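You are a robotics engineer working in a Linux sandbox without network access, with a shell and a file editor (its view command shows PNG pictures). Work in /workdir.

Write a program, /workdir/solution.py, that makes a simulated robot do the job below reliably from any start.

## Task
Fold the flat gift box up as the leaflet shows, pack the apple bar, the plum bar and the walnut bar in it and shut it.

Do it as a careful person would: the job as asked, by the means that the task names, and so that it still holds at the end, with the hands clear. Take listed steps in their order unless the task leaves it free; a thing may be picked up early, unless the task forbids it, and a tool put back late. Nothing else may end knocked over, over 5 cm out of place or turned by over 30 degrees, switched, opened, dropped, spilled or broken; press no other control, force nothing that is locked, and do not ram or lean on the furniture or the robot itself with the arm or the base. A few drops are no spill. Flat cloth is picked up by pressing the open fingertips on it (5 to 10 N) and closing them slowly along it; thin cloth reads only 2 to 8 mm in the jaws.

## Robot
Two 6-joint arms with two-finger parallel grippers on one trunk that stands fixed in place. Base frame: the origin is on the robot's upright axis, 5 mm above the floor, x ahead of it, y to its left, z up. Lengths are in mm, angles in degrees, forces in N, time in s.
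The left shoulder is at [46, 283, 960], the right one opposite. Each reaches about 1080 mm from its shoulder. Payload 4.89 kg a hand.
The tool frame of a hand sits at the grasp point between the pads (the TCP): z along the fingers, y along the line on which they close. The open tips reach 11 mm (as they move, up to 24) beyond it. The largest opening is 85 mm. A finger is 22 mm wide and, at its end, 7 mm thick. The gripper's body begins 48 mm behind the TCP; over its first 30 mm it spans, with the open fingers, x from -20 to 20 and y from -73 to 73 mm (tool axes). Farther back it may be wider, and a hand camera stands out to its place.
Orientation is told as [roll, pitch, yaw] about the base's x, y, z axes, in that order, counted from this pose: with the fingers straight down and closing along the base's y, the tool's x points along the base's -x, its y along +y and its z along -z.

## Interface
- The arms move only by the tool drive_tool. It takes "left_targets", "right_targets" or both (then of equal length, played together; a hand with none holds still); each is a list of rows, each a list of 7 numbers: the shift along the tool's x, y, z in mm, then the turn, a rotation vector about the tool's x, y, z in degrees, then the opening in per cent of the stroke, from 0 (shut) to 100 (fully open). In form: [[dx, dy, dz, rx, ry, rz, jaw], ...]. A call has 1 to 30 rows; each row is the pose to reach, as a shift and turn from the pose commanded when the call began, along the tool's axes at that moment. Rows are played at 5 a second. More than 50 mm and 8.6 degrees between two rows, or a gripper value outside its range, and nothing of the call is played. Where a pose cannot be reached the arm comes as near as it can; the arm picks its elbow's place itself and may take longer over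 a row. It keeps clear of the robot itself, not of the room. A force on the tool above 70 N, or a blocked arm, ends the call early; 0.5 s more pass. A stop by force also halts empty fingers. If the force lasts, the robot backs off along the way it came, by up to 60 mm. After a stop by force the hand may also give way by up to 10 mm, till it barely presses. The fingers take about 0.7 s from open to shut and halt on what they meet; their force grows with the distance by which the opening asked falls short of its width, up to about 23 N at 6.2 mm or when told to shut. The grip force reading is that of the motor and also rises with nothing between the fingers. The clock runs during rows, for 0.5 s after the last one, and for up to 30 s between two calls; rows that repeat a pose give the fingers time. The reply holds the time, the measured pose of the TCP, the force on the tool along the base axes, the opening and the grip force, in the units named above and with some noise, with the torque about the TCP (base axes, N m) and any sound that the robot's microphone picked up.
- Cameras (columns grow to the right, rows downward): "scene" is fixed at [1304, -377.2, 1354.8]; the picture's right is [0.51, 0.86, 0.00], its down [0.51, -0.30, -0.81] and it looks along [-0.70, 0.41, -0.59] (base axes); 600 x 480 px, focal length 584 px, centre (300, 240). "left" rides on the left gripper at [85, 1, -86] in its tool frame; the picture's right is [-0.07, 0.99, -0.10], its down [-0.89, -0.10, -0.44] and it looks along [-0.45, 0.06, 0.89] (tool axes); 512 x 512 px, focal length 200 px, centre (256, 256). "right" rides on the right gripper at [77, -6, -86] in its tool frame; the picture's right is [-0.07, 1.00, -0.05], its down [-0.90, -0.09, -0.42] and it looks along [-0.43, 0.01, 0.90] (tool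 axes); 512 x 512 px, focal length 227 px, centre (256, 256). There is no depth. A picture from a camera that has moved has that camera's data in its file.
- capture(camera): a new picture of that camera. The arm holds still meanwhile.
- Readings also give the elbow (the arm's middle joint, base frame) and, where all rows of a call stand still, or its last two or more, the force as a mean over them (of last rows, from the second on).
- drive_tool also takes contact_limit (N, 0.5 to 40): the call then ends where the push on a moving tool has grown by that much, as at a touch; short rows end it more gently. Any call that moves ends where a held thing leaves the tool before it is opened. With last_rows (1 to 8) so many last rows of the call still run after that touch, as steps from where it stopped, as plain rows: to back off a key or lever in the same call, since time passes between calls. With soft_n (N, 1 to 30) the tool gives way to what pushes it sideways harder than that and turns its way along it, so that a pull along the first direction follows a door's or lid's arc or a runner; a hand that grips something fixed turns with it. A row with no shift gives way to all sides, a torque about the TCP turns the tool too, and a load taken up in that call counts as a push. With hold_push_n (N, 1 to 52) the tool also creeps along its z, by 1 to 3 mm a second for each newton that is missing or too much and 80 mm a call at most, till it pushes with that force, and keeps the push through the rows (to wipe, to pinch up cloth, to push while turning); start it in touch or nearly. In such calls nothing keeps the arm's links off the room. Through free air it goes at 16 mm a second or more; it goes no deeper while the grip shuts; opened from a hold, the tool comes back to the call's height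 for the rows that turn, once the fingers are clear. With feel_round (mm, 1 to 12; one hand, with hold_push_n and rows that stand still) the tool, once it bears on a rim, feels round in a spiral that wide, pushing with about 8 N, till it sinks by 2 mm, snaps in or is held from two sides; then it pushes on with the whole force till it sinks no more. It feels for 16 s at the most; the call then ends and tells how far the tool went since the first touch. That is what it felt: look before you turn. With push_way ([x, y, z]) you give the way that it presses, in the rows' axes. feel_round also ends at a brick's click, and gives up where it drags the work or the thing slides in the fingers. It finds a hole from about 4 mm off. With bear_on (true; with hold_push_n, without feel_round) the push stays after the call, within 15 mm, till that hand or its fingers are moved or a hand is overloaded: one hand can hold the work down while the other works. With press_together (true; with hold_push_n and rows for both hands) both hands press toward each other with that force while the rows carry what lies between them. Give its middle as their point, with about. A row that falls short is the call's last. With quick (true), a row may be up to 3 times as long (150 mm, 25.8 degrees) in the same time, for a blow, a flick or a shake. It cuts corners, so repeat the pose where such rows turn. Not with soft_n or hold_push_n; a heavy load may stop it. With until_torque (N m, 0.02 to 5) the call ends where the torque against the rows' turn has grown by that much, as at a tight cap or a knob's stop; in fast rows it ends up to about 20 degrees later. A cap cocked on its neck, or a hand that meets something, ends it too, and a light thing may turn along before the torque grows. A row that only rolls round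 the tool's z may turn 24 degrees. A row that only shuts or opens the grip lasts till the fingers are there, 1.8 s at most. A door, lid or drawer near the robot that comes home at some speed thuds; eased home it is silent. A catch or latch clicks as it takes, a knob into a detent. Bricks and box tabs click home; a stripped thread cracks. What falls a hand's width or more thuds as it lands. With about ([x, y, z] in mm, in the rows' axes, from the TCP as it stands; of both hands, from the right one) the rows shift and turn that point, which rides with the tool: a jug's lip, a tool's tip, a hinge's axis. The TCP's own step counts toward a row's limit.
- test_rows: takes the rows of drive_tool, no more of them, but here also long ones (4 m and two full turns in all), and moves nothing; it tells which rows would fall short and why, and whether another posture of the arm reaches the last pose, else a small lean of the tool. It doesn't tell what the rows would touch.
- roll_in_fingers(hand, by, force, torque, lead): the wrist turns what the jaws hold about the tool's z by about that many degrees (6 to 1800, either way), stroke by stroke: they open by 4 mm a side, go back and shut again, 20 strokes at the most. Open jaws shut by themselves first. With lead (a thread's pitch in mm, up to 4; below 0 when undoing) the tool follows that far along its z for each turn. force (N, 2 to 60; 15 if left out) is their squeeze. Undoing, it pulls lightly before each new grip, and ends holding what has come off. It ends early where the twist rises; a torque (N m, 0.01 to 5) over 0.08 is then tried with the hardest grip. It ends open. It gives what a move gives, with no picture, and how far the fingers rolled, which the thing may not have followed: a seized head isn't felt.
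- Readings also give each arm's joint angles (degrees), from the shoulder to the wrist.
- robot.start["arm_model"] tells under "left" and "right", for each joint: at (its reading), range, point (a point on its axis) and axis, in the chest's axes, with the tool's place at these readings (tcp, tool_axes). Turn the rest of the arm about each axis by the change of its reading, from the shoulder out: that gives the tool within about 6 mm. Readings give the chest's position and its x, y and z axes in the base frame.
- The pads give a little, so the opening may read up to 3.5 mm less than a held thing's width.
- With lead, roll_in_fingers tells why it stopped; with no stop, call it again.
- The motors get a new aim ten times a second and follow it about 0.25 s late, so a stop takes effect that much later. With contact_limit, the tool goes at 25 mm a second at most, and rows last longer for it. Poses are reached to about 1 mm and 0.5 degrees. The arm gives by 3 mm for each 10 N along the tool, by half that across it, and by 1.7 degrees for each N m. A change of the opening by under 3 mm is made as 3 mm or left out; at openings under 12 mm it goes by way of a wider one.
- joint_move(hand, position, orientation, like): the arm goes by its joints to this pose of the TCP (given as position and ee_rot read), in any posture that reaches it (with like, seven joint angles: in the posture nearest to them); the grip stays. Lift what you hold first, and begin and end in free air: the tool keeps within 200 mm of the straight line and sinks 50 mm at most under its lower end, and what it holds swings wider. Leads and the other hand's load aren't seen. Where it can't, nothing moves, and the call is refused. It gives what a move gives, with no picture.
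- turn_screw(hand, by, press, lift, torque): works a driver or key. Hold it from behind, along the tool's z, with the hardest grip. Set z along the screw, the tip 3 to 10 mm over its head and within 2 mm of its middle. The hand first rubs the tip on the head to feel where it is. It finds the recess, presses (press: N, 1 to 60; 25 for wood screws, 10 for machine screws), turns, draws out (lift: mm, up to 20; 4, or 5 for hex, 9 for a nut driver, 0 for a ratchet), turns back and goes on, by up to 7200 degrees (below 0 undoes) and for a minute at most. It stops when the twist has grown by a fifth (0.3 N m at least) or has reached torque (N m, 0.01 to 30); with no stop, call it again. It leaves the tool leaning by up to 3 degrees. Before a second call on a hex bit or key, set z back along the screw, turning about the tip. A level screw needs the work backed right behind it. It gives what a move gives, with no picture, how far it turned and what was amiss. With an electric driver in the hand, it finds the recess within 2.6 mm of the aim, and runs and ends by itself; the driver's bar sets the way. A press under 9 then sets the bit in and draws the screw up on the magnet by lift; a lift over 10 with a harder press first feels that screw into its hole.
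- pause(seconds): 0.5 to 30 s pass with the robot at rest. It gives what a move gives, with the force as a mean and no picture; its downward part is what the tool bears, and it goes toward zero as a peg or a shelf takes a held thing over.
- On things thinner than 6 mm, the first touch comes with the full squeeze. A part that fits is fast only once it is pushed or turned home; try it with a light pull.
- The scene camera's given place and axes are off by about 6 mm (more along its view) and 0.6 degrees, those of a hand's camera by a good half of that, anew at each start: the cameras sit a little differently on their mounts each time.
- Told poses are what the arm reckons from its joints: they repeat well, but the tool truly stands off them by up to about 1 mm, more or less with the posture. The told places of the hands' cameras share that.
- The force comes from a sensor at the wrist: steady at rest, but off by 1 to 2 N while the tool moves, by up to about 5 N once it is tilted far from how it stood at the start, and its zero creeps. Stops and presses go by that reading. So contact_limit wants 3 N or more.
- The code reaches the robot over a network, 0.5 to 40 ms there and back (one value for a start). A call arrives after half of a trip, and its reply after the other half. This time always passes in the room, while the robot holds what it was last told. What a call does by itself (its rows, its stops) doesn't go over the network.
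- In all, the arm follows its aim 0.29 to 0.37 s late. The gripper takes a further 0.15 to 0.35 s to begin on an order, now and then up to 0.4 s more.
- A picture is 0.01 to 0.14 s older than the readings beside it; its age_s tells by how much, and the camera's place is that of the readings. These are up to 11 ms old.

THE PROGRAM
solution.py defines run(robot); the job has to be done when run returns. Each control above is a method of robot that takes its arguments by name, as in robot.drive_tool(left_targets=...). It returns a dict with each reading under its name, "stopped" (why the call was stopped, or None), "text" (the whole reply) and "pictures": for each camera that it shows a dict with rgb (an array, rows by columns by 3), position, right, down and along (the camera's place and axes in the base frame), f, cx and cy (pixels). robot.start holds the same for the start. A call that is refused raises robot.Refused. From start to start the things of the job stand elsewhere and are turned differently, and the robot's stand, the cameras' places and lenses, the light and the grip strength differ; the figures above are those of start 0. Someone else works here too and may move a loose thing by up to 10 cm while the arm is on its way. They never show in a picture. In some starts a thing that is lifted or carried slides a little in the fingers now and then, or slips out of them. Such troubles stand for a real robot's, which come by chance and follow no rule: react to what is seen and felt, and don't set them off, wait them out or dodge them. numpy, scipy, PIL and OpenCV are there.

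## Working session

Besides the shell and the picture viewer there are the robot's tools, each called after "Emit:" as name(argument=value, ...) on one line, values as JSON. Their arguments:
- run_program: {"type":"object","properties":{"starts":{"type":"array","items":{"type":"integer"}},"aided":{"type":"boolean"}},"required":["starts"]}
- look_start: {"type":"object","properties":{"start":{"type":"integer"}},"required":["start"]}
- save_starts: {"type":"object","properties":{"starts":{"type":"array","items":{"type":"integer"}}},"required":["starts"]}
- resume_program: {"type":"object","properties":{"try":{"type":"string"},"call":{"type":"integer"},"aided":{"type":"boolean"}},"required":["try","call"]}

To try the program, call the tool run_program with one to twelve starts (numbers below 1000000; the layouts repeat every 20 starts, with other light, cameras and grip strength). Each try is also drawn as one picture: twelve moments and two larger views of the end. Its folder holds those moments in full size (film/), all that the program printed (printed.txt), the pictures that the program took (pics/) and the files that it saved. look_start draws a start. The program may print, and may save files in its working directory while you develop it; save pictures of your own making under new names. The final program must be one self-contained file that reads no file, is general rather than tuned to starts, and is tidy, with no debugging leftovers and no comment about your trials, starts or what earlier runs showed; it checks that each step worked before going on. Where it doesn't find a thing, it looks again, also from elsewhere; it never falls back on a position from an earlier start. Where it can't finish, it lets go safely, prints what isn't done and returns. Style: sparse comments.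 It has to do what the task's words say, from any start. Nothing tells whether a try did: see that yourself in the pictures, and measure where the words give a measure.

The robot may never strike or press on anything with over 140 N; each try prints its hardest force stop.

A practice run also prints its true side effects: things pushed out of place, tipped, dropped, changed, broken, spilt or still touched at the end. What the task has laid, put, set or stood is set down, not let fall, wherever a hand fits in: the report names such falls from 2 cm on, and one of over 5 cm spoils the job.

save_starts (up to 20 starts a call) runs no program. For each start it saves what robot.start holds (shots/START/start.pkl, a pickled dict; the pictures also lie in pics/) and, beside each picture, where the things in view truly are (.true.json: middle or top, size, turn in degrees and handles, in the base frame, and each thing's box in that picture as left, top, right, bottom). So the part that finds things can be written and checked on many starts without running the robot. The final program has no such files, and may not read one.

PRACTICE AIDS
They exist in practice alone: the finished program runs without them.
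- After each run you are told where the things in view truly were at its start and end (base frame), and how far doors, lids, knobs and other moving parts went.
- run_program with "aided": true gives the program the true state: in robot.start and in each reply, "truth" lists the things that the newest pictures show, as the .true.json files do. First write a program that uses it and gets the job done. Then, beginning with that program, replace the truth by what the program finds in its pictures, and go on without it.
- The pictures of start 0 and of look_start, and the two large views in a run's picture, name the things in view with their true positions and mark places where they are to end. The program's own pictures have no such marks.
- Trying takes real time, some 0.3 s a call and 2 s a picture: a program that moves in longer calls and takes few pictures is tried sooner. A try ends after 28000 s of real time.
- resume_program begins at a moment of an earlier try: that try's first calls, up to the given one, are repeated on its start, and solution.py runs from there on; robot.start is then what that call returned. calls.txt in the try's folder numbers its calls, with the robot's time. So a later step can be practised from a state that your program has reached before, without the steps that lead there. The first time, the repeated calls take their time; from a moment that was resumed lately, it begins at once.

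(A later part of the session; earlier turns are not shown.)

```bash
cd /workdir; ls -la . dev | head -100; cat dev/mk.sh; cat dev/lg; wc -l dev/*.py
```

```text
.:
total 56
drwxr-xr-x  7 agent agent  4096 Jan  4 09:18 .
drwxr-xr-x 22 root  root   4096 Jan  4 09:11 ..
drwxr-xr-x  2 agent agent  4096 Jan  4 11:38 dev
drwxr-xr-x  2 agent agent  4096 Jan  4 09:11 pics
drwxr-xr-x 30 agent agent  4096 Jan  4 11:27 runs
drwxr-xr-x 42 agent agent  4096 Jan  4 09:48 shots
-rw-r--r--  1 agent agent 25535 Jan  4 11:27 solution.py
drwxr-xr-x  3 agent agent  4096 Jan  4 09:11 start0

dev:
total 156
drwxr-xr-x 2 agent agent  4096 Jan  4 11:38 .
drwxr-xr-x 7 agent agent  4096 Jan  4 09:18 ..
-rw-r--r-- 1 agent agent  2171 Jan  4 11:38 a_core.py
-rw-r--r-- 1 agent agent  3807 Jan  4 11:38 b_blank.py
-rw-r--r-- 1 agent agent 13370 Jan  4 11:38 c_vision.py
-rw-r--r-- 1 agent agent  6571 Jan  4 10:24 core.py
-rw-r--r-- 1 agent agent  2860 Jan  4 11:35 d_reach.py
-rw-r--r-- 1 agent agent  4010 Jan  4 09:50 dbg.py
-rw-r--r-- 1 agent agent   893 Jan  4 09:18 e1.py
-rw-r--r-- 1 agent agent  1603 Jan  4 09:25 e2.py
-rw-r--r-- 1 agent agent   809 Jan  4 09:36 e3.py
-rw-r--r-- 1 agent agent   843 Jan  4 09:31 e4.py
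-rw-r--r-- 1 agent agent  4627 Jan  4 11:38 e_motion.py
-rw-r--r-- 1 agent agent  1486 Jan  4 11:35 evalreach.py
-rw-r--r-- 1 agent agent 12913 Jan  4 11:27 fold.py
-rw-r--r-- 1 agent agent 12913 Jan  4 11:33 fold_v1.py
-rwxr-xr-x 1 agent agent   272 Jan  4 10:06 lg
-rw-r--r-- 1 agent agent  5485 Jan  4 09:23 lib.py
-rwxr-xr-x 1 agent agent    61 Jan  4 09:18 mk.sh
-rw-r--r-- 1 agent agent   652 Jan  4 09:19 mont.py
-rw-r--r-- 1 agent agent   995 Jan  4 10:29 t1.py
-rw-r--r-- 1 agent agent   827 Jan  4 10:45 t2.py
-rw-r--r-- 1 agent agent   797 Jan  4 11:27 t3.py
-rw-r--r-- 1 agent agent  1244 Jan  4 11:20 t4.py
-rw-r--r-- 1 agent agent  1257 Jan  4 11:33 top.py
-rw-r--r-- 1 agent agent  1209 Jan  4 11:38 tv.py
-rw-r--r-- 1 agent agent   914 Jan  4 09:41 vis.py
#!/bin/bash
cd /workdir/dev; cat "$@" > /workdir/solution.py
#!/bin/bash
# lg [first line] [run-dir suffix]
cd /workdir; date +%T; d=$(ls -d runs/*$2 | tail -1); echo $d; tail -n +${1:-1} $d/log.txt | grep -v '^[0-9]* \(hold\|let_go\) ' | sed 's/; the commanded pose is now the measured one//; s/\.[0-9]\([,)]\)/\1/g;' | cut -c1-200
   86 dev/a_core.py
   91 dev/b_blank.py
  267 dev/c_vision.py
  181 dev/core.py
   52 dev/d_reach.py
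   65 dev/dbg.py
   24 dev/e1.py
   30 dev/e2.py
   17 dev/e3.py
   18 dev/e4.py
  102 dev/e_motion.py
   23 dev/evalreach.py
  251 dev/fold.py
  251 dev/fold_v1.py
   94 dev/lib.py
   16 dev/mont.py
   25 dev/t1.py
   23 dev/t2.py
   16 dev/t3.py
   22 dev/t4.py
   23 dev/top.py
   18 dev/tv.py
   21 dev/vis.py
 1716 total
```

```bash
cd /workdir/dev; cat a_core.py b_blank.py
```

```text
"""Fold a flat mailer box, pack three bars in it and shut it."""
import re
from collections import namedtuple

import cv2
import numpy as np
from scipy.optimize import least_squares
from scipy.spatial.transform import Rotation

Pose = namedtuple("Pose", "pos rot gap")
X, Y, UP = np.eye(3)
OTHER = {"left": "right", "right": "left"}
FULL_GAP = 85.0
GIVE_ALONG, GIVE_ACROSS = 0.3, 0.15  # mm per N


class Failed(Exception):
    pass


def vec(*a):
    return np.array(a, float)


def unit(v):
    return np.asarray(v, float) / np.linalg.norm(v)


def sin(deg):
    return np.sin(np.radians(deg))


def cos(deg):
    return np.cos(np.radians(deg))


def turn(axis, deg):
    return Rotation.from_rotvec(unit(axis) * deg, degrees=True).as_matrix()


def wrap(deg, period=360.0):
    return (deg + period / 2) % period - period / 2


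def heading(v):
    return np.degrees(np.arctan2(v[1], v[0]))


def sweep(first, last, step):
    return np.linspace(first, last, int(np.ceil(abs(last - first) / step)) + 1)


def lean(toward, deg):
    """Finger direction of a hand that leans this way from the vertical."""
    return -unit(toward) * sin(deg) - UP * cos(deg)


def tip_reach(gap):
    """How far the fingertips stand beyond the TCP at this opening."""
    return np.sqrt(57.5 ** 2 - (gap / 2 - 5.6) ** 2) - 33.0


class Frame:
    """A level frame on the table."""

    def __init__(self, origin, yaw):
        self.origin, self.yaw = np.array(origin, float), float(yaw)
        self.axes = turn(UP, yaw)

    def world(self, p):
        return self.origin + np.asarray(p, float) @ self.axes.T

    def local(self, p):
        return (np.asarray(p, float) - self.origin) @ self.axes

    def sub(self, p, yaw=0.0):
        return Frame(self.world(p), self.yaw + yaw)

    def pose(self, point, fingers, camera, gap=0.0, offset=(0, 0, 0)):
        """Tool pose that puts the fingertips' middle (plus a tool-axes offset) at a local point."""
        z = unit(fingers)
        x = unit(camera - z * (z @ camera))
        rot = self.axes @ np.column_stack([x, np.cross(z, x), z])
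        return Pose(self.world(point) - rot @ (vec(*offset) + UP * tip_reach(gap)), rot, gap)


# ---------------------------------------------------------------- the box's pattern
# Box frame: u across the base, v from the front wall toward the lid, w up from the table.

CARD = 3.0
SIDE_U, EAR_V, END_V, WALL = 81.5, 83.2, 86.6, 48.0
INNER_LENGTH = 52.3
LID_V, LID_LENGTH, WING_U, RIM = 134.6, 163.3, 77.0, 40.0
FLAP_V = LID_V + LID_LENGTH
Slab = namedtuple("Slab", "rot shift outline sure")


def pattern():
    """For each panel its parent, the way it points from its crease, and its flat outline."""
    def strip(v0, v1, u0, u1):
        return [(u0, v0), (u1, v1), (-u1, v1), (-u0, v0)]

    panels = {
        "base": (None, Y, strip(-END_V, END_V, SIDE_U, SIDE_U)),
        "front": ("base", -Y, strip(-END_V, -134.5, 83, 83)),
        "top": ("front", -Y, strip(-134.5, -141.4, 79, 79)),
        "inner": ("top", -Y, strip(-141.4, -187, 79, 76)),
        "back": ("base", Y, strip(END_V, LID_V, SIDE_U, SIDE_U)),
        "lid": ("back", Y, strip(LID_V, FLAP_V, WING_U, WING_U)),
        "flap": ("lid", Y, strip(FLAP_V, FLAP_V + RIM, 72, 61)),
    }
    wing = [(77, 140), (91, 147), (103, 159), (112, 173), (117, 187), (117, 277), (77, 293)]
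    for s in (1, -1):
        panels["side", s] = ("base", X * s, [(s * SIDE_U, EAR_V), (s * 129.5, EAR_V),
                                             (s * 129.5, -EAR_V), (s * SIDE_U, -EAR_V)])
        panels["wing", s] = ("lid", X * s, [(s * u, v) for u, v in wing])
        for e, end in ((1, 138), (-1, 142)):
            ear = [(84.5, EAR_V), (128, EAR_V), (128, end - 16), (118, end), (84.5, end)]
            panels["ear", s, e] = (("side", s), Y * e, [(s * u, e * v) for u, v in ear])
    return panels


PANELS = pattern()


def folded(folds):
    """Where each panel lies in the box frame at these crease angles."""
    slabs = {None: Slab(np.eye(3), np.zeros(3), None, True)}
    for name, (parent, outward, outline) in PANELS.items():
        angle, on = folds.get(name, 0), slabs[parent]
        hinge, spin = vec(*outline[0], CARD / 2), turn(np.cross(outward, UP), angle)
        slabs[name] = Slab(on.rot @ spin, on.shift + on.rot @ (hinge - spin @ hinge),
                           cv2.convexHull(np.float32(outline))[:, 0].astype(float), on.sure and angle in (0, 90))
    del slabs[None]
    return slabs


def on_slab(slab, flat, w=CARD / 2):
    return np.c_[flat, np.full(len(flat), w)] @ slab.rot.T + slab.shift


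def within(outline, flat):
    edges, to = np.roll(outline, -1, 0) - outline, flat[..., None, :] - outline
    return (edges[:, 0] * to[..., 1] - edges[:, 1] * to[..., 0] >= -1e-6).all(-1)


def along_outline(outline, step):
    """Points along a polygon's edges, and the edges' directions there."""
    points, ways = [], []
    for a, b in zip(outline, np.roll(outline, -1, 0)):
        count = int(np.linalg.norm(b - a) / step) + 1
        points += [a + (b - a) * (i + 0.5) / count for i in range(count)]
        ways += [unit(b - a)] * count
    return np.array(points), np.array(ways)


def rim_points(slabs, step=10):
    return np.vstack([on_slab(s, along_outline(s.outline, step)[0]) for s in slabs.values()])


def face_points(slab, step=5):
    (u0, v0), (u1, v1) = slab.outline.min(0), slab.outline.max(0)
    flat = np.mgrid[u0 + 3:u1 - 2:step, v0 + 3:v1 - 2:step].reshape(2, -1).T
    return on_slab(slab, flat[within(slab.outline, flat)])


def strikes(slabs, eye, rays):
    """Which rays from the eye (box frame) meet the card."""
    struck = np.zeros(rays.shape[:-1], bool)
    for slab in slabs.values():
        origin, ways = (eye - slab.shift) @ slab.rot, rays @ slab.rot
        for w in (0, CARD / 2, CARD):
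            far = (w - origin[2]) / (ways[..., 2] + 1e-12)
            struck |= (far > 0) & within(slab.outline, origin[:2] + far[..., None] * ways[..., :2])
    return struck
```

```bash
cd /workdir/dev; cat c_vision.py d_reach.py
```

```text
# ---------------------------------------------------------------- vision

WARM, GREEN, LIGHT = range(3)
BAR_LENGTH, BAR_WIDTH, BAR_HEIGHT = 101.0, 34.5, 17.0
BAR_COLOURS = {
    "apple": lambda warm, green: (green > 0.15) & (warm > -0.25) & (warm < green),
    "plum": lambda warm, green: green < -0.2,
    "walnut": lambda warm, green: (warm > 0.2) & (green < 0.4 * warm),
}
Bar = namedtuple("Bar", "frame length width")


class View:
    """A picture as warmth, greenness and lightness, with the camera that took it."""

    def __init__(self, camera, picture, error):
        self.camera = camera
        red, green, blue = np.moveaxis(np.log(cv2.GaussianBlur(np.float32(picture["rgb"]), (0, 0), 0.7) + 8), 2, 0)
        self.tones = np.dstack([red - blue, green - (red + blue) / 2, (red + green + blue) / 3])
        self.focal, self.middle = picture["f"], vec(picture["cx"], picture["cy"])
        self.told = vec(*picture["position"]), np.column_stack([picture[k] for k in ("right", "down", "along")])
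        self.correct(error)

    def correct(self, error):
        eye, axes = self.told
        self.eye = eye + axes @ error[:3]
        self.axes = axes @ Rotation.from_rotvec(error[3:], degrees=True).as_matrix()

    def project(self, points):
        p = (points - self.eye) @ self.axes
        return np.where(p[..., 2:] > 20, self.middle + self.focal * p[..., :2] / np.maximum(p[..., 2:], 20), -1e4)

    def rays(self, pixels):
        return (pixels - self.middle) / self.focal @ self.axes[:, :2].T + self.axes[:, 2]

    def sample(self, pixels):
        """Tones at these pixels; NaN outside the picture."""
        grid = np.float32(pixels - 0.5).reshape(len(pixels), -1, 2)
        tones = cv2.remap(self.tones, grid, None, cv2.INTER_LINEAR, borderValue=(np.nan,) * 3)
        return tones.reshape(*pixels.shape[:-1], 3)

    def at(self, points):
        return self.sample(self.project(points))


class Grid:
    """A level square of cells, rows along x and columns along y."""

    def __init__(self, middle, half, step):
        self.corner, self.step = vec(*middle) - (half, half, 0), step
        self.points = self.corner + np.moveaxis(np.mgrid[0:2 * half + 0.1:step, 0:2 * half + 0.1:step, 0:1], 0, -1)[:, :, 0]

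    def cells(self, points):
        return np.clip(np.rint((points - self.corner)[..., :2] / self.step), 0, len(self.points) - 1).astype(np.int32)

    def read(self, image, points):
        cells = self.cells(points)
        return image[cells[..., 0], cells[..., 1]]

    def cover(self, polygons):
        mask = np.zeros(self.points.shape[:2], np.uint8)
        for polygon in polygons:
            cv2.fillConvexPoly(mask, cv2.convexHull(self.cells(polygon)[:, ::-1].copy()), 1)
        return mask > 0

    def depth(self, mask):
        """Distance from the mask's border, positive inside."""
        inside, outside = (cv2.distanceTransform(np.uint8(m), cv2.DIST_L2, 5) for m in (mask, ~mask))
        return np.clip(inside - outside, -250, 250) * self.step

    def match(self, image, half, stencil, yaws):
        """The frame at which stencil(grid, frame) gathers the most of the image, and how much."""
        patch, best = Grid((0, 0, 0), half, self.step), (None, -np.inf)
        for yaw in yaws:
            scores = cv2.filter2D(np.float32(image), -1, np.float32(stencil(patch, Frame((0, 0, 0), yaw))),
                                  borderType=cv2.BORDER_CONSTANT)
            if scores.max() > best[1]:
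                best = Frame(self.points.reshape(-1, 3)[scores.argmax()], yaw), scores.max()
        return best


def rectangle(x0, x1, y0, y1, z=0.0):
    return np.array([(x0, y0, z), (x1, y0, z), (x1, y1, z), (x0, y1, z)])


def contrast(inside, outside):
    return inside / inside.sum() - outside / outside.sum()


def blend(layers):
    """Mean of the layers where they are known, else zero."""
    layers = np.array(layers, float)
    return np.nansum(layers, 0) / np.maximum(np.isfinite(layers).sum(0), 1)


def outline_marks(view, box, slabs, reach):
    """Points on the box's silhouette, their outward normals in the picture, and where the picture has the edge."""
    points, ahead = [], []
    for slab in slabs.values():
        flat, ways = along_outline(slab.outline, 7)
        for w in (0, CARD) if slab.sure else ():
            points.append(on_slab(slab, flat, w))
            ahead.append(on_slab(slab, flat + ways, w))
    points, ahead = np.vstack(points), np.vstack(ahead)
    pixels = view.project(box.world(points))
    normals = (view.project(box.world(ahead)) - pixels)[:, ::-1] * (1, -1)
    normals /= np.linalg.norm(normals, axis=1, keepdims=True) + 1e-9
    probes = pixels[:, None] + normals[:, None] * vec(-6, -3, -0.15, 0.15, 3, 6)[:, None]
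    card = strikes(slabs, box.local(view.eye), view.rays(probes) @ box.axes)
    sense = card[:, :3].sum(1) - card[:, 3:].sum(1)
    keep = np.abs(sense) == 3
    points, pixels, normals = points[keep], pixels[keep], (normals * sense[:, None] / 3)[keep]
    if not keep.any():
        return points, normals, pixels

    steps = np.arange(-40, 40.1, 0.5)
    tones = view.sample(pixels[:, None] + normals[:, None] * steps[:, None])
    kernel = np.float32([[0, 0, 1, 1, 1, 1, 0.6] + [0] * 8]) / 4.6
    inner, outer = cv2.filter2D(tones, -1, kernel), cv2.filter2D(tones, -1, kernel[:, ::-1].copy())
    bright = np.nanpercentile(np.r_[inner[:, len(steps) // 2, LIGHT], 0], 80)
    lit = (inner[..., LIGHT] > bright - 0.6) & (outer[..., LIGHT] > bright - 0.7)
    span = np.maximum(reach * view.focal / np.linalg.norm(box.world(points) - view.eye, axis=1), 2.5)[:, None]
    drop = np.where(lit & (np.abs(steps) <= span), (inner - outer)[..., WARM], 0)
    peak = (drop * (1 - 0.25 * np.abs(steps) / span)).argmax(1)
    height = drop[np.arange(len(drop)), peak, None]
    weight = np.maximum(drop - 0.6 * height, 0) * (np.abs(steps - steps[peak, None]) < 3) + 1e-12
    offset = np.where(height[:, 0] > 0.14, weight @ steps / weight.sum(1), np.nan)
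    seen = lit[:, len(steps) // 2]
    return points[seen], normals[seen], (pixels + normals * offset[:, None])[seen]


def misses(view, box, marks):
    points, normals, edges = marks
    return ((view.project(box.world(points)) - edges) * normals).sum(1)


class Eyes:
    def __init__(self, robot):
        self.robot = robot
        self.errors = {camera: np.zeros(6) for camera in ("scene", "left", "right")}
        self.card = {}

    def view(self, camera, picture=None):
        picture = picture or self.robot.capture(camera=camera)["pictures"][camera]
        return View(camera, picture, self.errors[camera])

    def search(self, views, slabs, height):
        """The box's rough place, from its outline against the cooler table."""
        grid, layers = Grid((650, -50, height), 600, 5), []
        for view in views:
            tones = view.at(grid.points)
            warm = np.where(tones[..., LIGHT] > np.percentile(view.tones[..., LIGHT], 75) - 0.6, tones[..., WARM], np.nan)
            layers.append(np.clip(warm - np.nanmedian(np.r_[warm.ravel(), 0]), -0.25, 0.3))

        def stencil(patch, frame):
            inside = patch.cover(frame.world(on_slab(s, s.outline)) for s in slabs.values())
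            return contrast(inside, ~inside & (patch.depth(inside) > -22))

        return grid.match(blend(layers), 380, stencil, range(0, 360, 3))[0]

    def fit(self, views, box, slabs, reaches, height_doubt=0.01, calibrate=False):
        """Lay the box's silhouette on the pictures' edges; if asked, also find how the cameras sit."""
        cameras = sorted({v.camera for v in views}) if calibrate else []
        doubts = np.concatenate([(30, 30, height_doubt, 10)] + [
            vec(3, 3, 4, 0.35, 0.35, 0.35) * (2 if c == "scene" else 1) for c in cameras])
        state = np.concatenate([np.zeros(4)] + [self.errors[c] for c in cameras])

        def apply(x):
            self.errors.update(zip(cameras, x[4:].reshape(-1, 6).copy()))
            for view in views:
                view.correct(self.errors[view.camera])
            return Frame(box.origin + x[:3], box.yaw + x[3])

        def residuals(x, marks, scale):
            frame = apply(x)
            miss = np.nan_to_num(np.concatenate([misses(v, frame, m) for v, m in zip(views, marks)]))
            return np.r_[np.sign(miss) * np.sqrt(np.log1p((miss / scale) ** 2)), x / doubts]

        for reach in reaches:
            frame = apply(state)
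            marks = [outline_marks(v, frame, slabs, reach) for v in views]
            state = least_squares(residuals, state, x_scale=doubts, args=(marks, max(1, reach / 4)), max_nfev=15).x
        return apply(state)

    def agreement(self, views, box, slabs):
        """The share of the silhouette that the pictures bear out, in the direction where it is least."""
        shares = np.zeros((2, 2))
        for view in views:
            marks = outline_marks(view, box, slabs, 4)
            miss = np.nan_to_num(misses(view, box, marks), nan=99)
            pixels = view.project(box.world(marks[0]))
            for share, way in zip(shares, (X, Y)):
                slope = np.abs(((view.project(box.world(marks[0] + way)) - pixels) * marks[1]).sum(1))
                share += slope @ (np.abs(miss) < 2), slope.sum()
        return (shares[:, 0] / (shares[:, 1] + 2)).min()

    def learn_card(self, views, box, slabs):
        """Note the card's tone in each camera: all other colours are judged against it."""
        points = box.world(np.vstack([face_points(s, 10) for s in slabs.values()]))
        for camera in {v.camera for v in views}:
            tones = np.vstack([v.at(points) for v in views if v.camera == camera])
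            tones = tones[np.isfinite(tones[:, WARM])]
            if len(tones) > 100:
                self.card[camera] = np.median(tones[tones[:, WARM] > np.percentile(tones[:, WARM], 80) - 0.1], 0)

    def layers(self, views, points):
        """For each view the warmth and greenness against the card's, and where nothing dark is in the way."""
        for view in views:
            if view.camera in self.card:
                warm, green, light = np.moveaxis(view.at(points) - self.card[view.camera], -1, 0)
                yield warm, green, light > -0.75

    def shows(self, views, box, folds, name, **otherwise):
        """How much of a panel is seen where it would be with other crease angles."""
        slabs, votes = folded(folds), []
        points = face_points(folded({**folds, name: otherwise.pop("angle"), **otherwise})[name])
        for view in views:
            eye = box.local(view.eye)
            warm, green, lit = next(self.layers([view], box.world(points)))
            votes += list(((np.abs(warm) < 0.16) & (np.abs(green) < 0.12))[lit & ~strikes(slabs, eye, points - eye)])
        return np.sum(votes) / (len(votes) + 3)

    def bare_table(self, views, grid):
        votes = [np.where(lit, (warm < -0.32) & (warm > -0.7) & (np.abs(green) < 0.17), np.nan)
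                 for warm, green, lit in self.layers(views, grid.points)]
        return np.where(np.isfinite(votes).any(0), blend(votes), np.nan)

    def find_leaflet(self, views, box):
        """The middle of the leaflet's foot, y toward its back; None if there is none."""
        grid = Grid(box.origin, 700, 5)
        table = np.nan_to_num(self.bare_table(views, grid), nan=0.3)
        table[grid.cover([box.world(rectangle(-140, 140, -200, 350))])] = 0.7

        def stencil(patch, frame):
            under = patch.cover([frame.world(rectangle(-LEAFLET_HALF, LEAFLET_HALF, 0, 110))])
            around = patch.cover([frame.world(rectangle(-LEAFLET_HALF - 30, LEAFLET_HALF + 30, -30, 0))]) & ~under
            ends = patch.cover([frame.world(rectangle(-LEAFLET_HALF - 30, LEAFLET_HALF + 30, 0, 50))]) & ~under
            foot = patch.cover([frame.world(rectangle(-LEAFLET_HALF, LEAFLET_HALF, 0, 25))])
            return contrast(around, foot) + contrast(ends, under)

        leaflet, score = grid.match(table, 270, stencil, range(0, 360, 2))
        return leaflet if score > 1.0 else None

    def find_bar(self, views, name, middle, half):
        """The bar of this name within so many mm of a point on the table, or None."""
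        def coloured(grid):
            return blend([np.where(lit, BAR_COLOURS[name](warm, green), np.nan)
                          for warm, green, lit in self.layers(views, grid.points)])

        def stencil(patch, frame):
            along, across, _ = np.moveaxis(np.abs(frame.local(patch.points)), -1, 0)
            ends = (along > 28) & (along < BAR_LENGTH / 2) & (across < BAR_WIDTH / 2)
            return contrast(ends, (along < 75) & (across < 45) & ((along > 64) | (across > 32)))

        grid = Grid(middle + UP * BAR_HEIGHT, half, 3)
        frame, score = grid.match(coloured(grid), 90, stencil, range(0, 180, 6))
        if score < 0.3:
            return None
        grid = Grid(frame.origin, 80, 1)
        mask = (coloured(grid) > 0.4) & grid.cover([frame.world(rectangle(-68, 68, -32, 32))])
        mask = cv2.morphologyEx(np.uint8(mask), cv2.MORPH_OPEN, np.ones((3, 3), np.uint8))
        if mask.sum() < 300:
            return None
        centre, sides, yaw = cv2.minAreaRect(np.float32(grid.points[mask > 0][:, :2]))
        return Bar(Frame((*centre, middle[2]), yaw + 90 * (sides[0] < sides[1])), max(sides), min(sides))


# ---------------------------------------------------------------- reach

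BASES = {"left": vec(60, 420, 960), "right": vec(60, -420, 960)}
UPPER_ARM, FOREARM, WRIST_SIDE, WRIST_LINK, TOOL_LENGTH = 425.0, 392.0, 134.0, 100.0, 242.0
HAND_BALLS = np.array([(0, 0, 8, 15), (0, 20, -30, 22), (0, -20, -30, 22), (0, 45, -62, 24), (0, -45, -62, 24),
                       (0, 0, -95, 42), (-20, 0, -130, 42), (0, 0, -170, 45), (0, 0, -215, 45), (78, 0, -100, 26)], float)
LEAFLET_HALF, LEAFLET_SLOPE = 210.0, vec(0, 153, 265)
Posture = namedtuple("Posture", "spare roll balls radii")


def posture(hand, pos, rot):
    """Reach to spare (mm), wrist roll and covering balls of an arm at any array of tool poses."""
    def dot(a, b):
        return (a * b).sum(-1)

    side, base = (1 if hand == "left" else -1), BASES[hand]
    fingers = rot[..., 2]
    centre = pos - TOOL_LENGTH * fingers - base
    radius = np.maximum(np.hypot(centre[..., 0], centre[..., 1]), WRIST_SIDE)
    pan = np.arctan2(centre[..., 1], centre[..., 0]) + side * np.arcsin(WRIST_SIDE / radius)
    ahead = np.stack([np.cos(pan), np.sin(pan), 0 * pan], -1)
    left = np.cross(UP, ahead)
    link = np.cross(fingers, left)
    link /= np.linalg.norm(link, axis=-1, keepdims=True)
    knee = centre - WRIST_LINK * link
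    out, up = dot(knee, ahead), knee[..., 2]
    span = np.hypot(out, up)
    rise = np.arctan2(up, out) + np.arccos(np.clip(
        (UPPER_ARM ** 2 + span ** 2 - FOREARM ** 2) / (2 * UPPER_ARM * span), -1, 1))
    elbow = UPPER_ARM * (ahead * np.cos(rise)[..., None] + UP * np.sin(rise)[..., None])
    wrist, inward = knee + side * 127 * left, -side * 138 * left
    links = [(inward + elbow / 2, inward + elbow, 56, 5), (inward + elbow, elbow, 60, 4), (elbow, wrist, 42, 10),
             (wrist + side * 20 * left, knee, 43, 4), (knee, centre, 43, 3), (centre, centre - 20 * fingers, 43, 2)]
    balls = [base + a + t * (b - a) for a, b, _, count in links for t in np.linspace(0, 1, count)]
    balls += [pos + rot @ ball[:3] for ball in HAND_BALLS]
    radii = np.r_[[r for _, _, r, count in links for _ in range(count)], HAND_BALLS[:, 3]]
    roll = np.degrees(np.arctan2(dot(rot[..., 1], link), -dot(rot[..., 0], link)))
    spare = np.minimum.reduce([UPPER_ARM + FOREARM - span, out - 120, 4 * (175 - np.abs(roll))])
    return Posture(spare, roll, np.stack(balls, -2), radii)


def leaflet_gap(leaflet, points):
    p = leaflet.local(points)
    height = np.clip(p @ LEAFLET_SLOPE / (LEAFLET_SLOPE @ LEAFLET_SLOPE), 0, 1)
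    nearest = np.clip(p[..., :1], -LEAFLET_HALF, LEAFLET_HALF) * X + height[..., None] * LEAFLET_SLOPE
    return np.linalg.norm(p - nearest, axis=-1)


def arms_gap(one, other):
    gaps = np.linalg.norm(one.balls[..., :, None, :] - other.balls[..., None, :, :], axis=-1)
    return (gaps - one.radii[:, None] - other.radii).min((-1, -2))
```

```bash
cd /workdir/dev; cat e_motion.py; cat dbg.py t1.py t3.py t4.py
```

```text
# ---------------------------------------------------------------- motion

class Arms:
    def __init__(self, robot):
        self.robot, self.reply = robot, robot.start
        self.aim = {h: self.measured(h) for h in ("left", "right")}
        self.heard = ""

    def measured(self, hand):
        rot = Rotation.from_euler("xyz", self.reply[hand + "_ee_rot"], degrees=True).as_matrix()
        return Pose(vec(*self.reply[hand + "_position"]), rot @ np.diag([-1.0, 1.0, -1.0]),
                    float(np.clip(self.reply[hand + "_finger_gap"], 0, FULL_GAP)))

    def force(self, hand):
        return vec(*self.reply[hand + "_wrist_force"])

    def tip(self, hand):
        now = self.measured(hand)
        return now.pos + now.rot[:, 2] * tip_reach(now.gap)

    def wait(self, seconds):
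        self.reply = self.robot.pause(seconds=seconds)
        self.heard += self.reply["text"]

    def look(self, camera):
        return self.robot.capture(camera=camera)["pictures"][camera]

    def rows(self, paths, step):
        rows = {h: [] for h in paths}
        last = {h: self.aim[h] for h in paths}
        for i in range(max(map(len, paths.values()))):
            goal = {h: path[min(i, len(path) - 1)] for h, path in paths.items()}
            spin = {h: Rotation.from_matrix(last[h].rot.T @ goal[h].rot).as_rotvec() for h in paths}
            count = max(max(np.linalg.norm(goal[h].pos - last[h].pos) / step,
                            np.degrees(np.linalg.norm(spin[h])) / 8.3) for h in paths)
            count = max(1, int(np.ceil(count - 1e-6)))
            for t in np.arange(1, count + 1) / count:
                for h in paths:
                    a, b = last[h], goal[h]
                    rows[h].append(Pose(a.pos + t * (b.pos - a.pos),
                                        a.rot @ Rotation.from_rotvec(t * spin[h]).as_matrix(),
                                        a.gap + t * (b.gap - a.gap)))
            last = goal
        return rows

    def play(self, chunk, options):
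        targets = {}
        for h, poses in chunk.items():
            start, self.aim[h] = self.aim[h], poses[-1]
            targets[h + "_targets"] = [
                [*map(float, (p.pos - start.pos) @ start.rot),
                 *map(float, Rotation.from_matrix(start.rot.T @ p.rot).as_rotvec(degrees=True)),
                 float(np.clip(100 * p.gap / FULL_GAP, 0, 100))] for p in poses]
        self.reply = self.robot.drive_tool(**targets, **options)
        self.heard += self.reply["text"]
        if self.reply["stopped"] or "short by" in self.reply["text"]:
            for h in self.aim if self.reply["stopped"] else chunk:
                self.aim[h] = self.measured(h)._replace(gap=self.aim[h].gap)
            return False
        return True

    def drive(self, paths, step=40.0, carrying=False, **options):
        """Move the hands through lists of poses. False if the move was cut short."""
        rows, before = self.rows(paths, step), dict(self.aim)
        done, count = 0, len(next(iter(rows.values())))
        while done < count:
            if self.play({h: r[done:done + 30] for h, r in rows.items()}, options):
                done += 30
                continue
            # Card that springs away from empty fingers stops the arm like a lost load.
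            lost = re.search(r"row (\d+).*left the tool", self.reply["text"])
            if carrying or not lost:
                return False
            rows = {h: rows.get(h, [before[h]] * count) for h in before}
            done += max(1, int(lost[1]) - 1)
            if done == count:
                self.play({h: r[-1:] for h, r in rows.items()}, options)
        return True

    def go(self, hand, *poses, step=40.0):
        if not self.drive({hand: list(poses)}, step):
            raise Failed(f"the {hand} hand was held up")

    def shift(self, hand, by, step=40.0):
        aim = self.aim[hand]
        self.go(hand, aim._replace(pos=aim.pos + by), step=step)

    def grip(self, hand, gap):
        self.go(hand, *[self.aim[hand]._replace(gap=gap)] * 2)

    def press(self, hand, way, force, most, free=None):
        """Creep along `way`, at most so many mm, until pushing with about `force`. Gives the push."""
        free = self.force(hand) if free is None else free
        gone, push = 0.0, (free - self.force(hand)) @ way
        while push < 0.8 * force and gone < most:
            stride = min(max(0.8, 0.36 * (force - push)), most - gone + 0.01)
            self.shift(hand, way * stride, step=3.0)
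            gone += stride
            push = (free - self.force(hand)) @ way
        return push


# ---- dev only
import pickle, sys
SHORT = {'right side':'RS','left side':'LS','right front ear':'RFE','left front ear':'LFE','right back ear':'RBE','left back ear':'LBE','front wall':'FW','wall top':'WT','inner wall':'IW','back wall':'BW','lid':'LID','lid flap':'FLAP','right lid wing':'RW','left lid wing':'LW'}
def f1(v): return '('+','.join(f'{x:.1f}' for x in v)+')'
def log(*a):
    with open('log.txt','a') as f: print(*a, file=f)
def true_box(T):
    T = {t['name'].replace('flat gift box','').strip(): t for t in T}
    ref = {'right side':(81.5,0),'left side':(-81.5,0),'front wall':(0,-86.6),'back wall':(0,86.6)}
    A = [(0,0)]+[ref[n] for n in ref if n in T]; Bp = [T['']['centre'][:2]]+[T[n]['pivot'][:2] for n in ref if n in T]
    ys = [T['']['yaw']]
    A, Bp = np.array(A,float), np.array(Bp,float)
    a, b = A-A.mean(0), Bp-Bp.mean(0)
    yaw = T['']['yaw']
    if len(A) > 2: yaw += wrap(np.degrees(np.arctan2((a[:,0]*b[:,1]-a[:,1]*b[:,0]).sum(), (a*b).sum()))-yaw)*.6
    o = Bp.mean(0)-turn(UP,yaw)[:2,:2]@A.mean(0)
    z = (T['']['centre'][2]+sum(T['']['foot_top_z']))/3-1.5
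    return Frame((*o,z), yaw)
class Spy:
    def __init__(s, robot, n=0):
        s.r, s.start, s.Refused, s.n = robot, robot.start, robot.Refused, n
        s.job = None; s.seen = {}; s.truth = robot.start.get('truth')
    def __getattr__(s, name):
        def call(**kw):
            r = getattr(s.r, name)(**kw); s.n += 1
            fr = sys._getframe(1)
            while fr.f_back and type(fr.f_locals.get('self')).__name__ != 'Job' and fr.f_code.co_name not in ('run','main'): fr = fr.f_back
            line = f"{s.n} {fr.f_code.co_name}"
            B = s.job.box if s.job and s.job.box else Frame((0,0,0),0)
            if name == 'capture': line += ' cap '+kw['camera']
            if name == 'test_rows':
                log(line, r['text'][:200]); return r
            if 'left_position' in r and name != 'capture':
                line += f" {r['time_s']:.0f}s"
                for h in ('left','right'):
                    if h+'_targets' in kw or name != 'drive_tool':
                        R = Rotation.from_euler('xyz', r[h+'_ee_rot'], degrees=True).as_matrix() @ np.diag([-1.,1,-1])
                        g = r[h+'_finger_gap']
                        line += f" {h[0]}{f1(B.local(vec(*r[h+'_position'])+R[:,2]*tip_reach(g)))} F{f1(vec(*r[h+'_wrist_force'])@B.axes)}" + (f" g{g:.0f}" if g > 1 else '')
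            if r.get('truth'):
                s.truth = r['truth']; line += ' |'
                for t in r['truth']:
                    n = t['name'].replace('flat gift box','').strip()
                    if n == '' or n.endswith(' bar'):
                        c = B.local(t['centre']); k = n[:1] or 'B'
                        v = vec(*c, wrap(t['yaw']-B.yaw), t['tilt']); txt = f"{k}({c[0]:.0f},{c[1]:.0f},{c[2]:.0f},{v[3]:.0f}d"+(f",tilt{t['tilt']}" if t['tilt'] else '')+')'
                        if n: v = vec(*t['centre'], t['yaw'], t['tilt']); s.seen.setdefault(k, v)
                    elif 'now' in t: k = SHORT[n]; v = vec(t['now']); txt = f"{k}={t['now']:.0f}"
                    else: continue
                    if np.abs(v-s.seen.get(k, 0)).max() > (.9 if len(v) == 1 else 1.3): s.seen[k] = v; line += ' '+txt
            extra = [l[:160] for l in r['text'].split('\n') if not l.startswith(('left_','right_','time_s','chest','left joints','right joints'))] if name != 'capture' else []
            log(line, *extra)
            return r
        return call
def setup(robot, n=0):
    spy = Spy(robot, n); job = Job(spy); spy.job = job
    for h in job.arms.aim:
        a = job.arms.aim[h]; F = job.arms.force(h)
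        if a.gap < 1: a = a._replace(gap=0.)
        if np.linalg.norm(F) > 3: a = a._replace(pos=a.pos - a.rot@((F@a.rot)*vec(.25,.25,.35)))
        job.arms.aim[h] = a
    if spy.truth:
        if not any(t['name']=='flat gift box' for t in spy.truth): job.arms.look('scene')
        job.box = true_box(spy.truth)
    return spy, job, job.arms
def run(robot):
    spy, job, arms = setup(robot)
    global SIDE_TOP
    SIDE_TOP = 160 if abs(robot.start['pictures']['scene']['f']-584.3)<.6 else 148
    arms.drive({'left':[job.hold_pose('left',60,0,220)], 'right':[job.hold_pose('right',140,0,150,0)]})
    try:
        job.hold('left', 25, 0, 36)
        job.fold_side('right', 6)
        job.let_go('left')
        arms.go('left', job.hold_pose('left',135,0,90,0))
        job.hold('right', 25, 0, 36)
        job.fold_side('left', 6)
        job.fold_ears('left')
        job.let_go('right')
        arms.go('right', job.hold_pose('right',110,100,90,10))
        job.hold('left', 35, 36, 36, 20.)
        job.box = true_box(spy.truth)
        job.fold_ears('right')
        job.lift_front('right')
        job.box = true_box(spy.truth)
        job.raise_front('right')
        job.roll_front('right')
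        arms.wait(2); arms.grip('right', 25); arms.shift('right', UP*80)
    except Failed as e: log('FAILED', e)
    arms.look('right')
def run(robot):
    spy, job, arms = setup(robot, 147)
    try:
        arms.shift('left', UP*70)
        for (x,y,yaw), size, rear in zip(((508,120,124),(918,180,-153),(662,180,-14)), SIZES, (-7, 46, 69)):
            job.pack('left', Frame((x,y,job.box.origin[2]), yaw), size, rear)
            if rear == 46: job.nudge('left', 53, 69-SIZES[2][1]-18)
        arms.look('scene')
        job.box = true_box(spy.truth)
        arms.go('left', job.rim_pose('left', 90), job.rim_pose('left', 58))
        arms.press('left', -UP, 15, 12)
        arms.go('right', *[job.lid_pose('right', a) for a in sweep(35, 95, 5)])
        shut(spy, job, arms)
    except Failed as e: log('FAILED', e)
    arms.look('right'); arms.look('scene')
SIZES=[[102.0, 35.0, 16.0], [102.0, 35.0, 16.0], [102.0, 35.0, 16.0]]
def shut(spy, job, arms):
    arms.go('right', job.tuck_pose('right', 100, 30, spread=0), *[job.tuck_pose('right', 100+22*t, 30+72*t, spread=t) for t in (.25,.5,.75,1)])
    arms.look('left')
    arms.shift('left', UP*8)
    p = job.tuck_pose('left', 122, 102)
    out = -job.box.axes[:,0]
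    arms.shift('left', UP*40+out*110)
    q = job.tuck_pose('left', 112, 102)
    arms.go('left', q._replace(pos=q.pos+out*90+UP*10), q, p)
    arms.look('scene')
    def both(path, step=20): 
        if not arms.drive({h: [job.tuck_pose(h, *x) for x in path] for h in ('left','right')}, step): raise Failed('stop')
    both([(122, u) for u in (96, 90, 85, 80, 76, 73)])
    arms.look('scene')
    for a, b, c, d in ((122,135,90,88),(135,150,88,80),(150,161,80,66),(161,165,66,64),(165,168.5,64,64)):
        both([(a+(b-a)*t, 73, c+(d-c)*t) for t in (.25,.5,.75,1)])
        if np.abs(arms.force('right')[2]) > 12: raise Failed('jam')
    arms.look('scene')
    both([(168.5, 80, 64), (168.5, 90, 64)])
    both([(172, 90, 66), (176, 90, 70), (180, 90, 75)])
    arms.drive({h: [arms.aim[h]._replace(pos=arms.aim[h].pos+UP*30+out*k*20), arms.aim[h]._replace(pos=arms.aim[h].pos+UP*60+out*k*100)] for h,k in (('left',1),('right',-1))})
    arms.wait(15)
```

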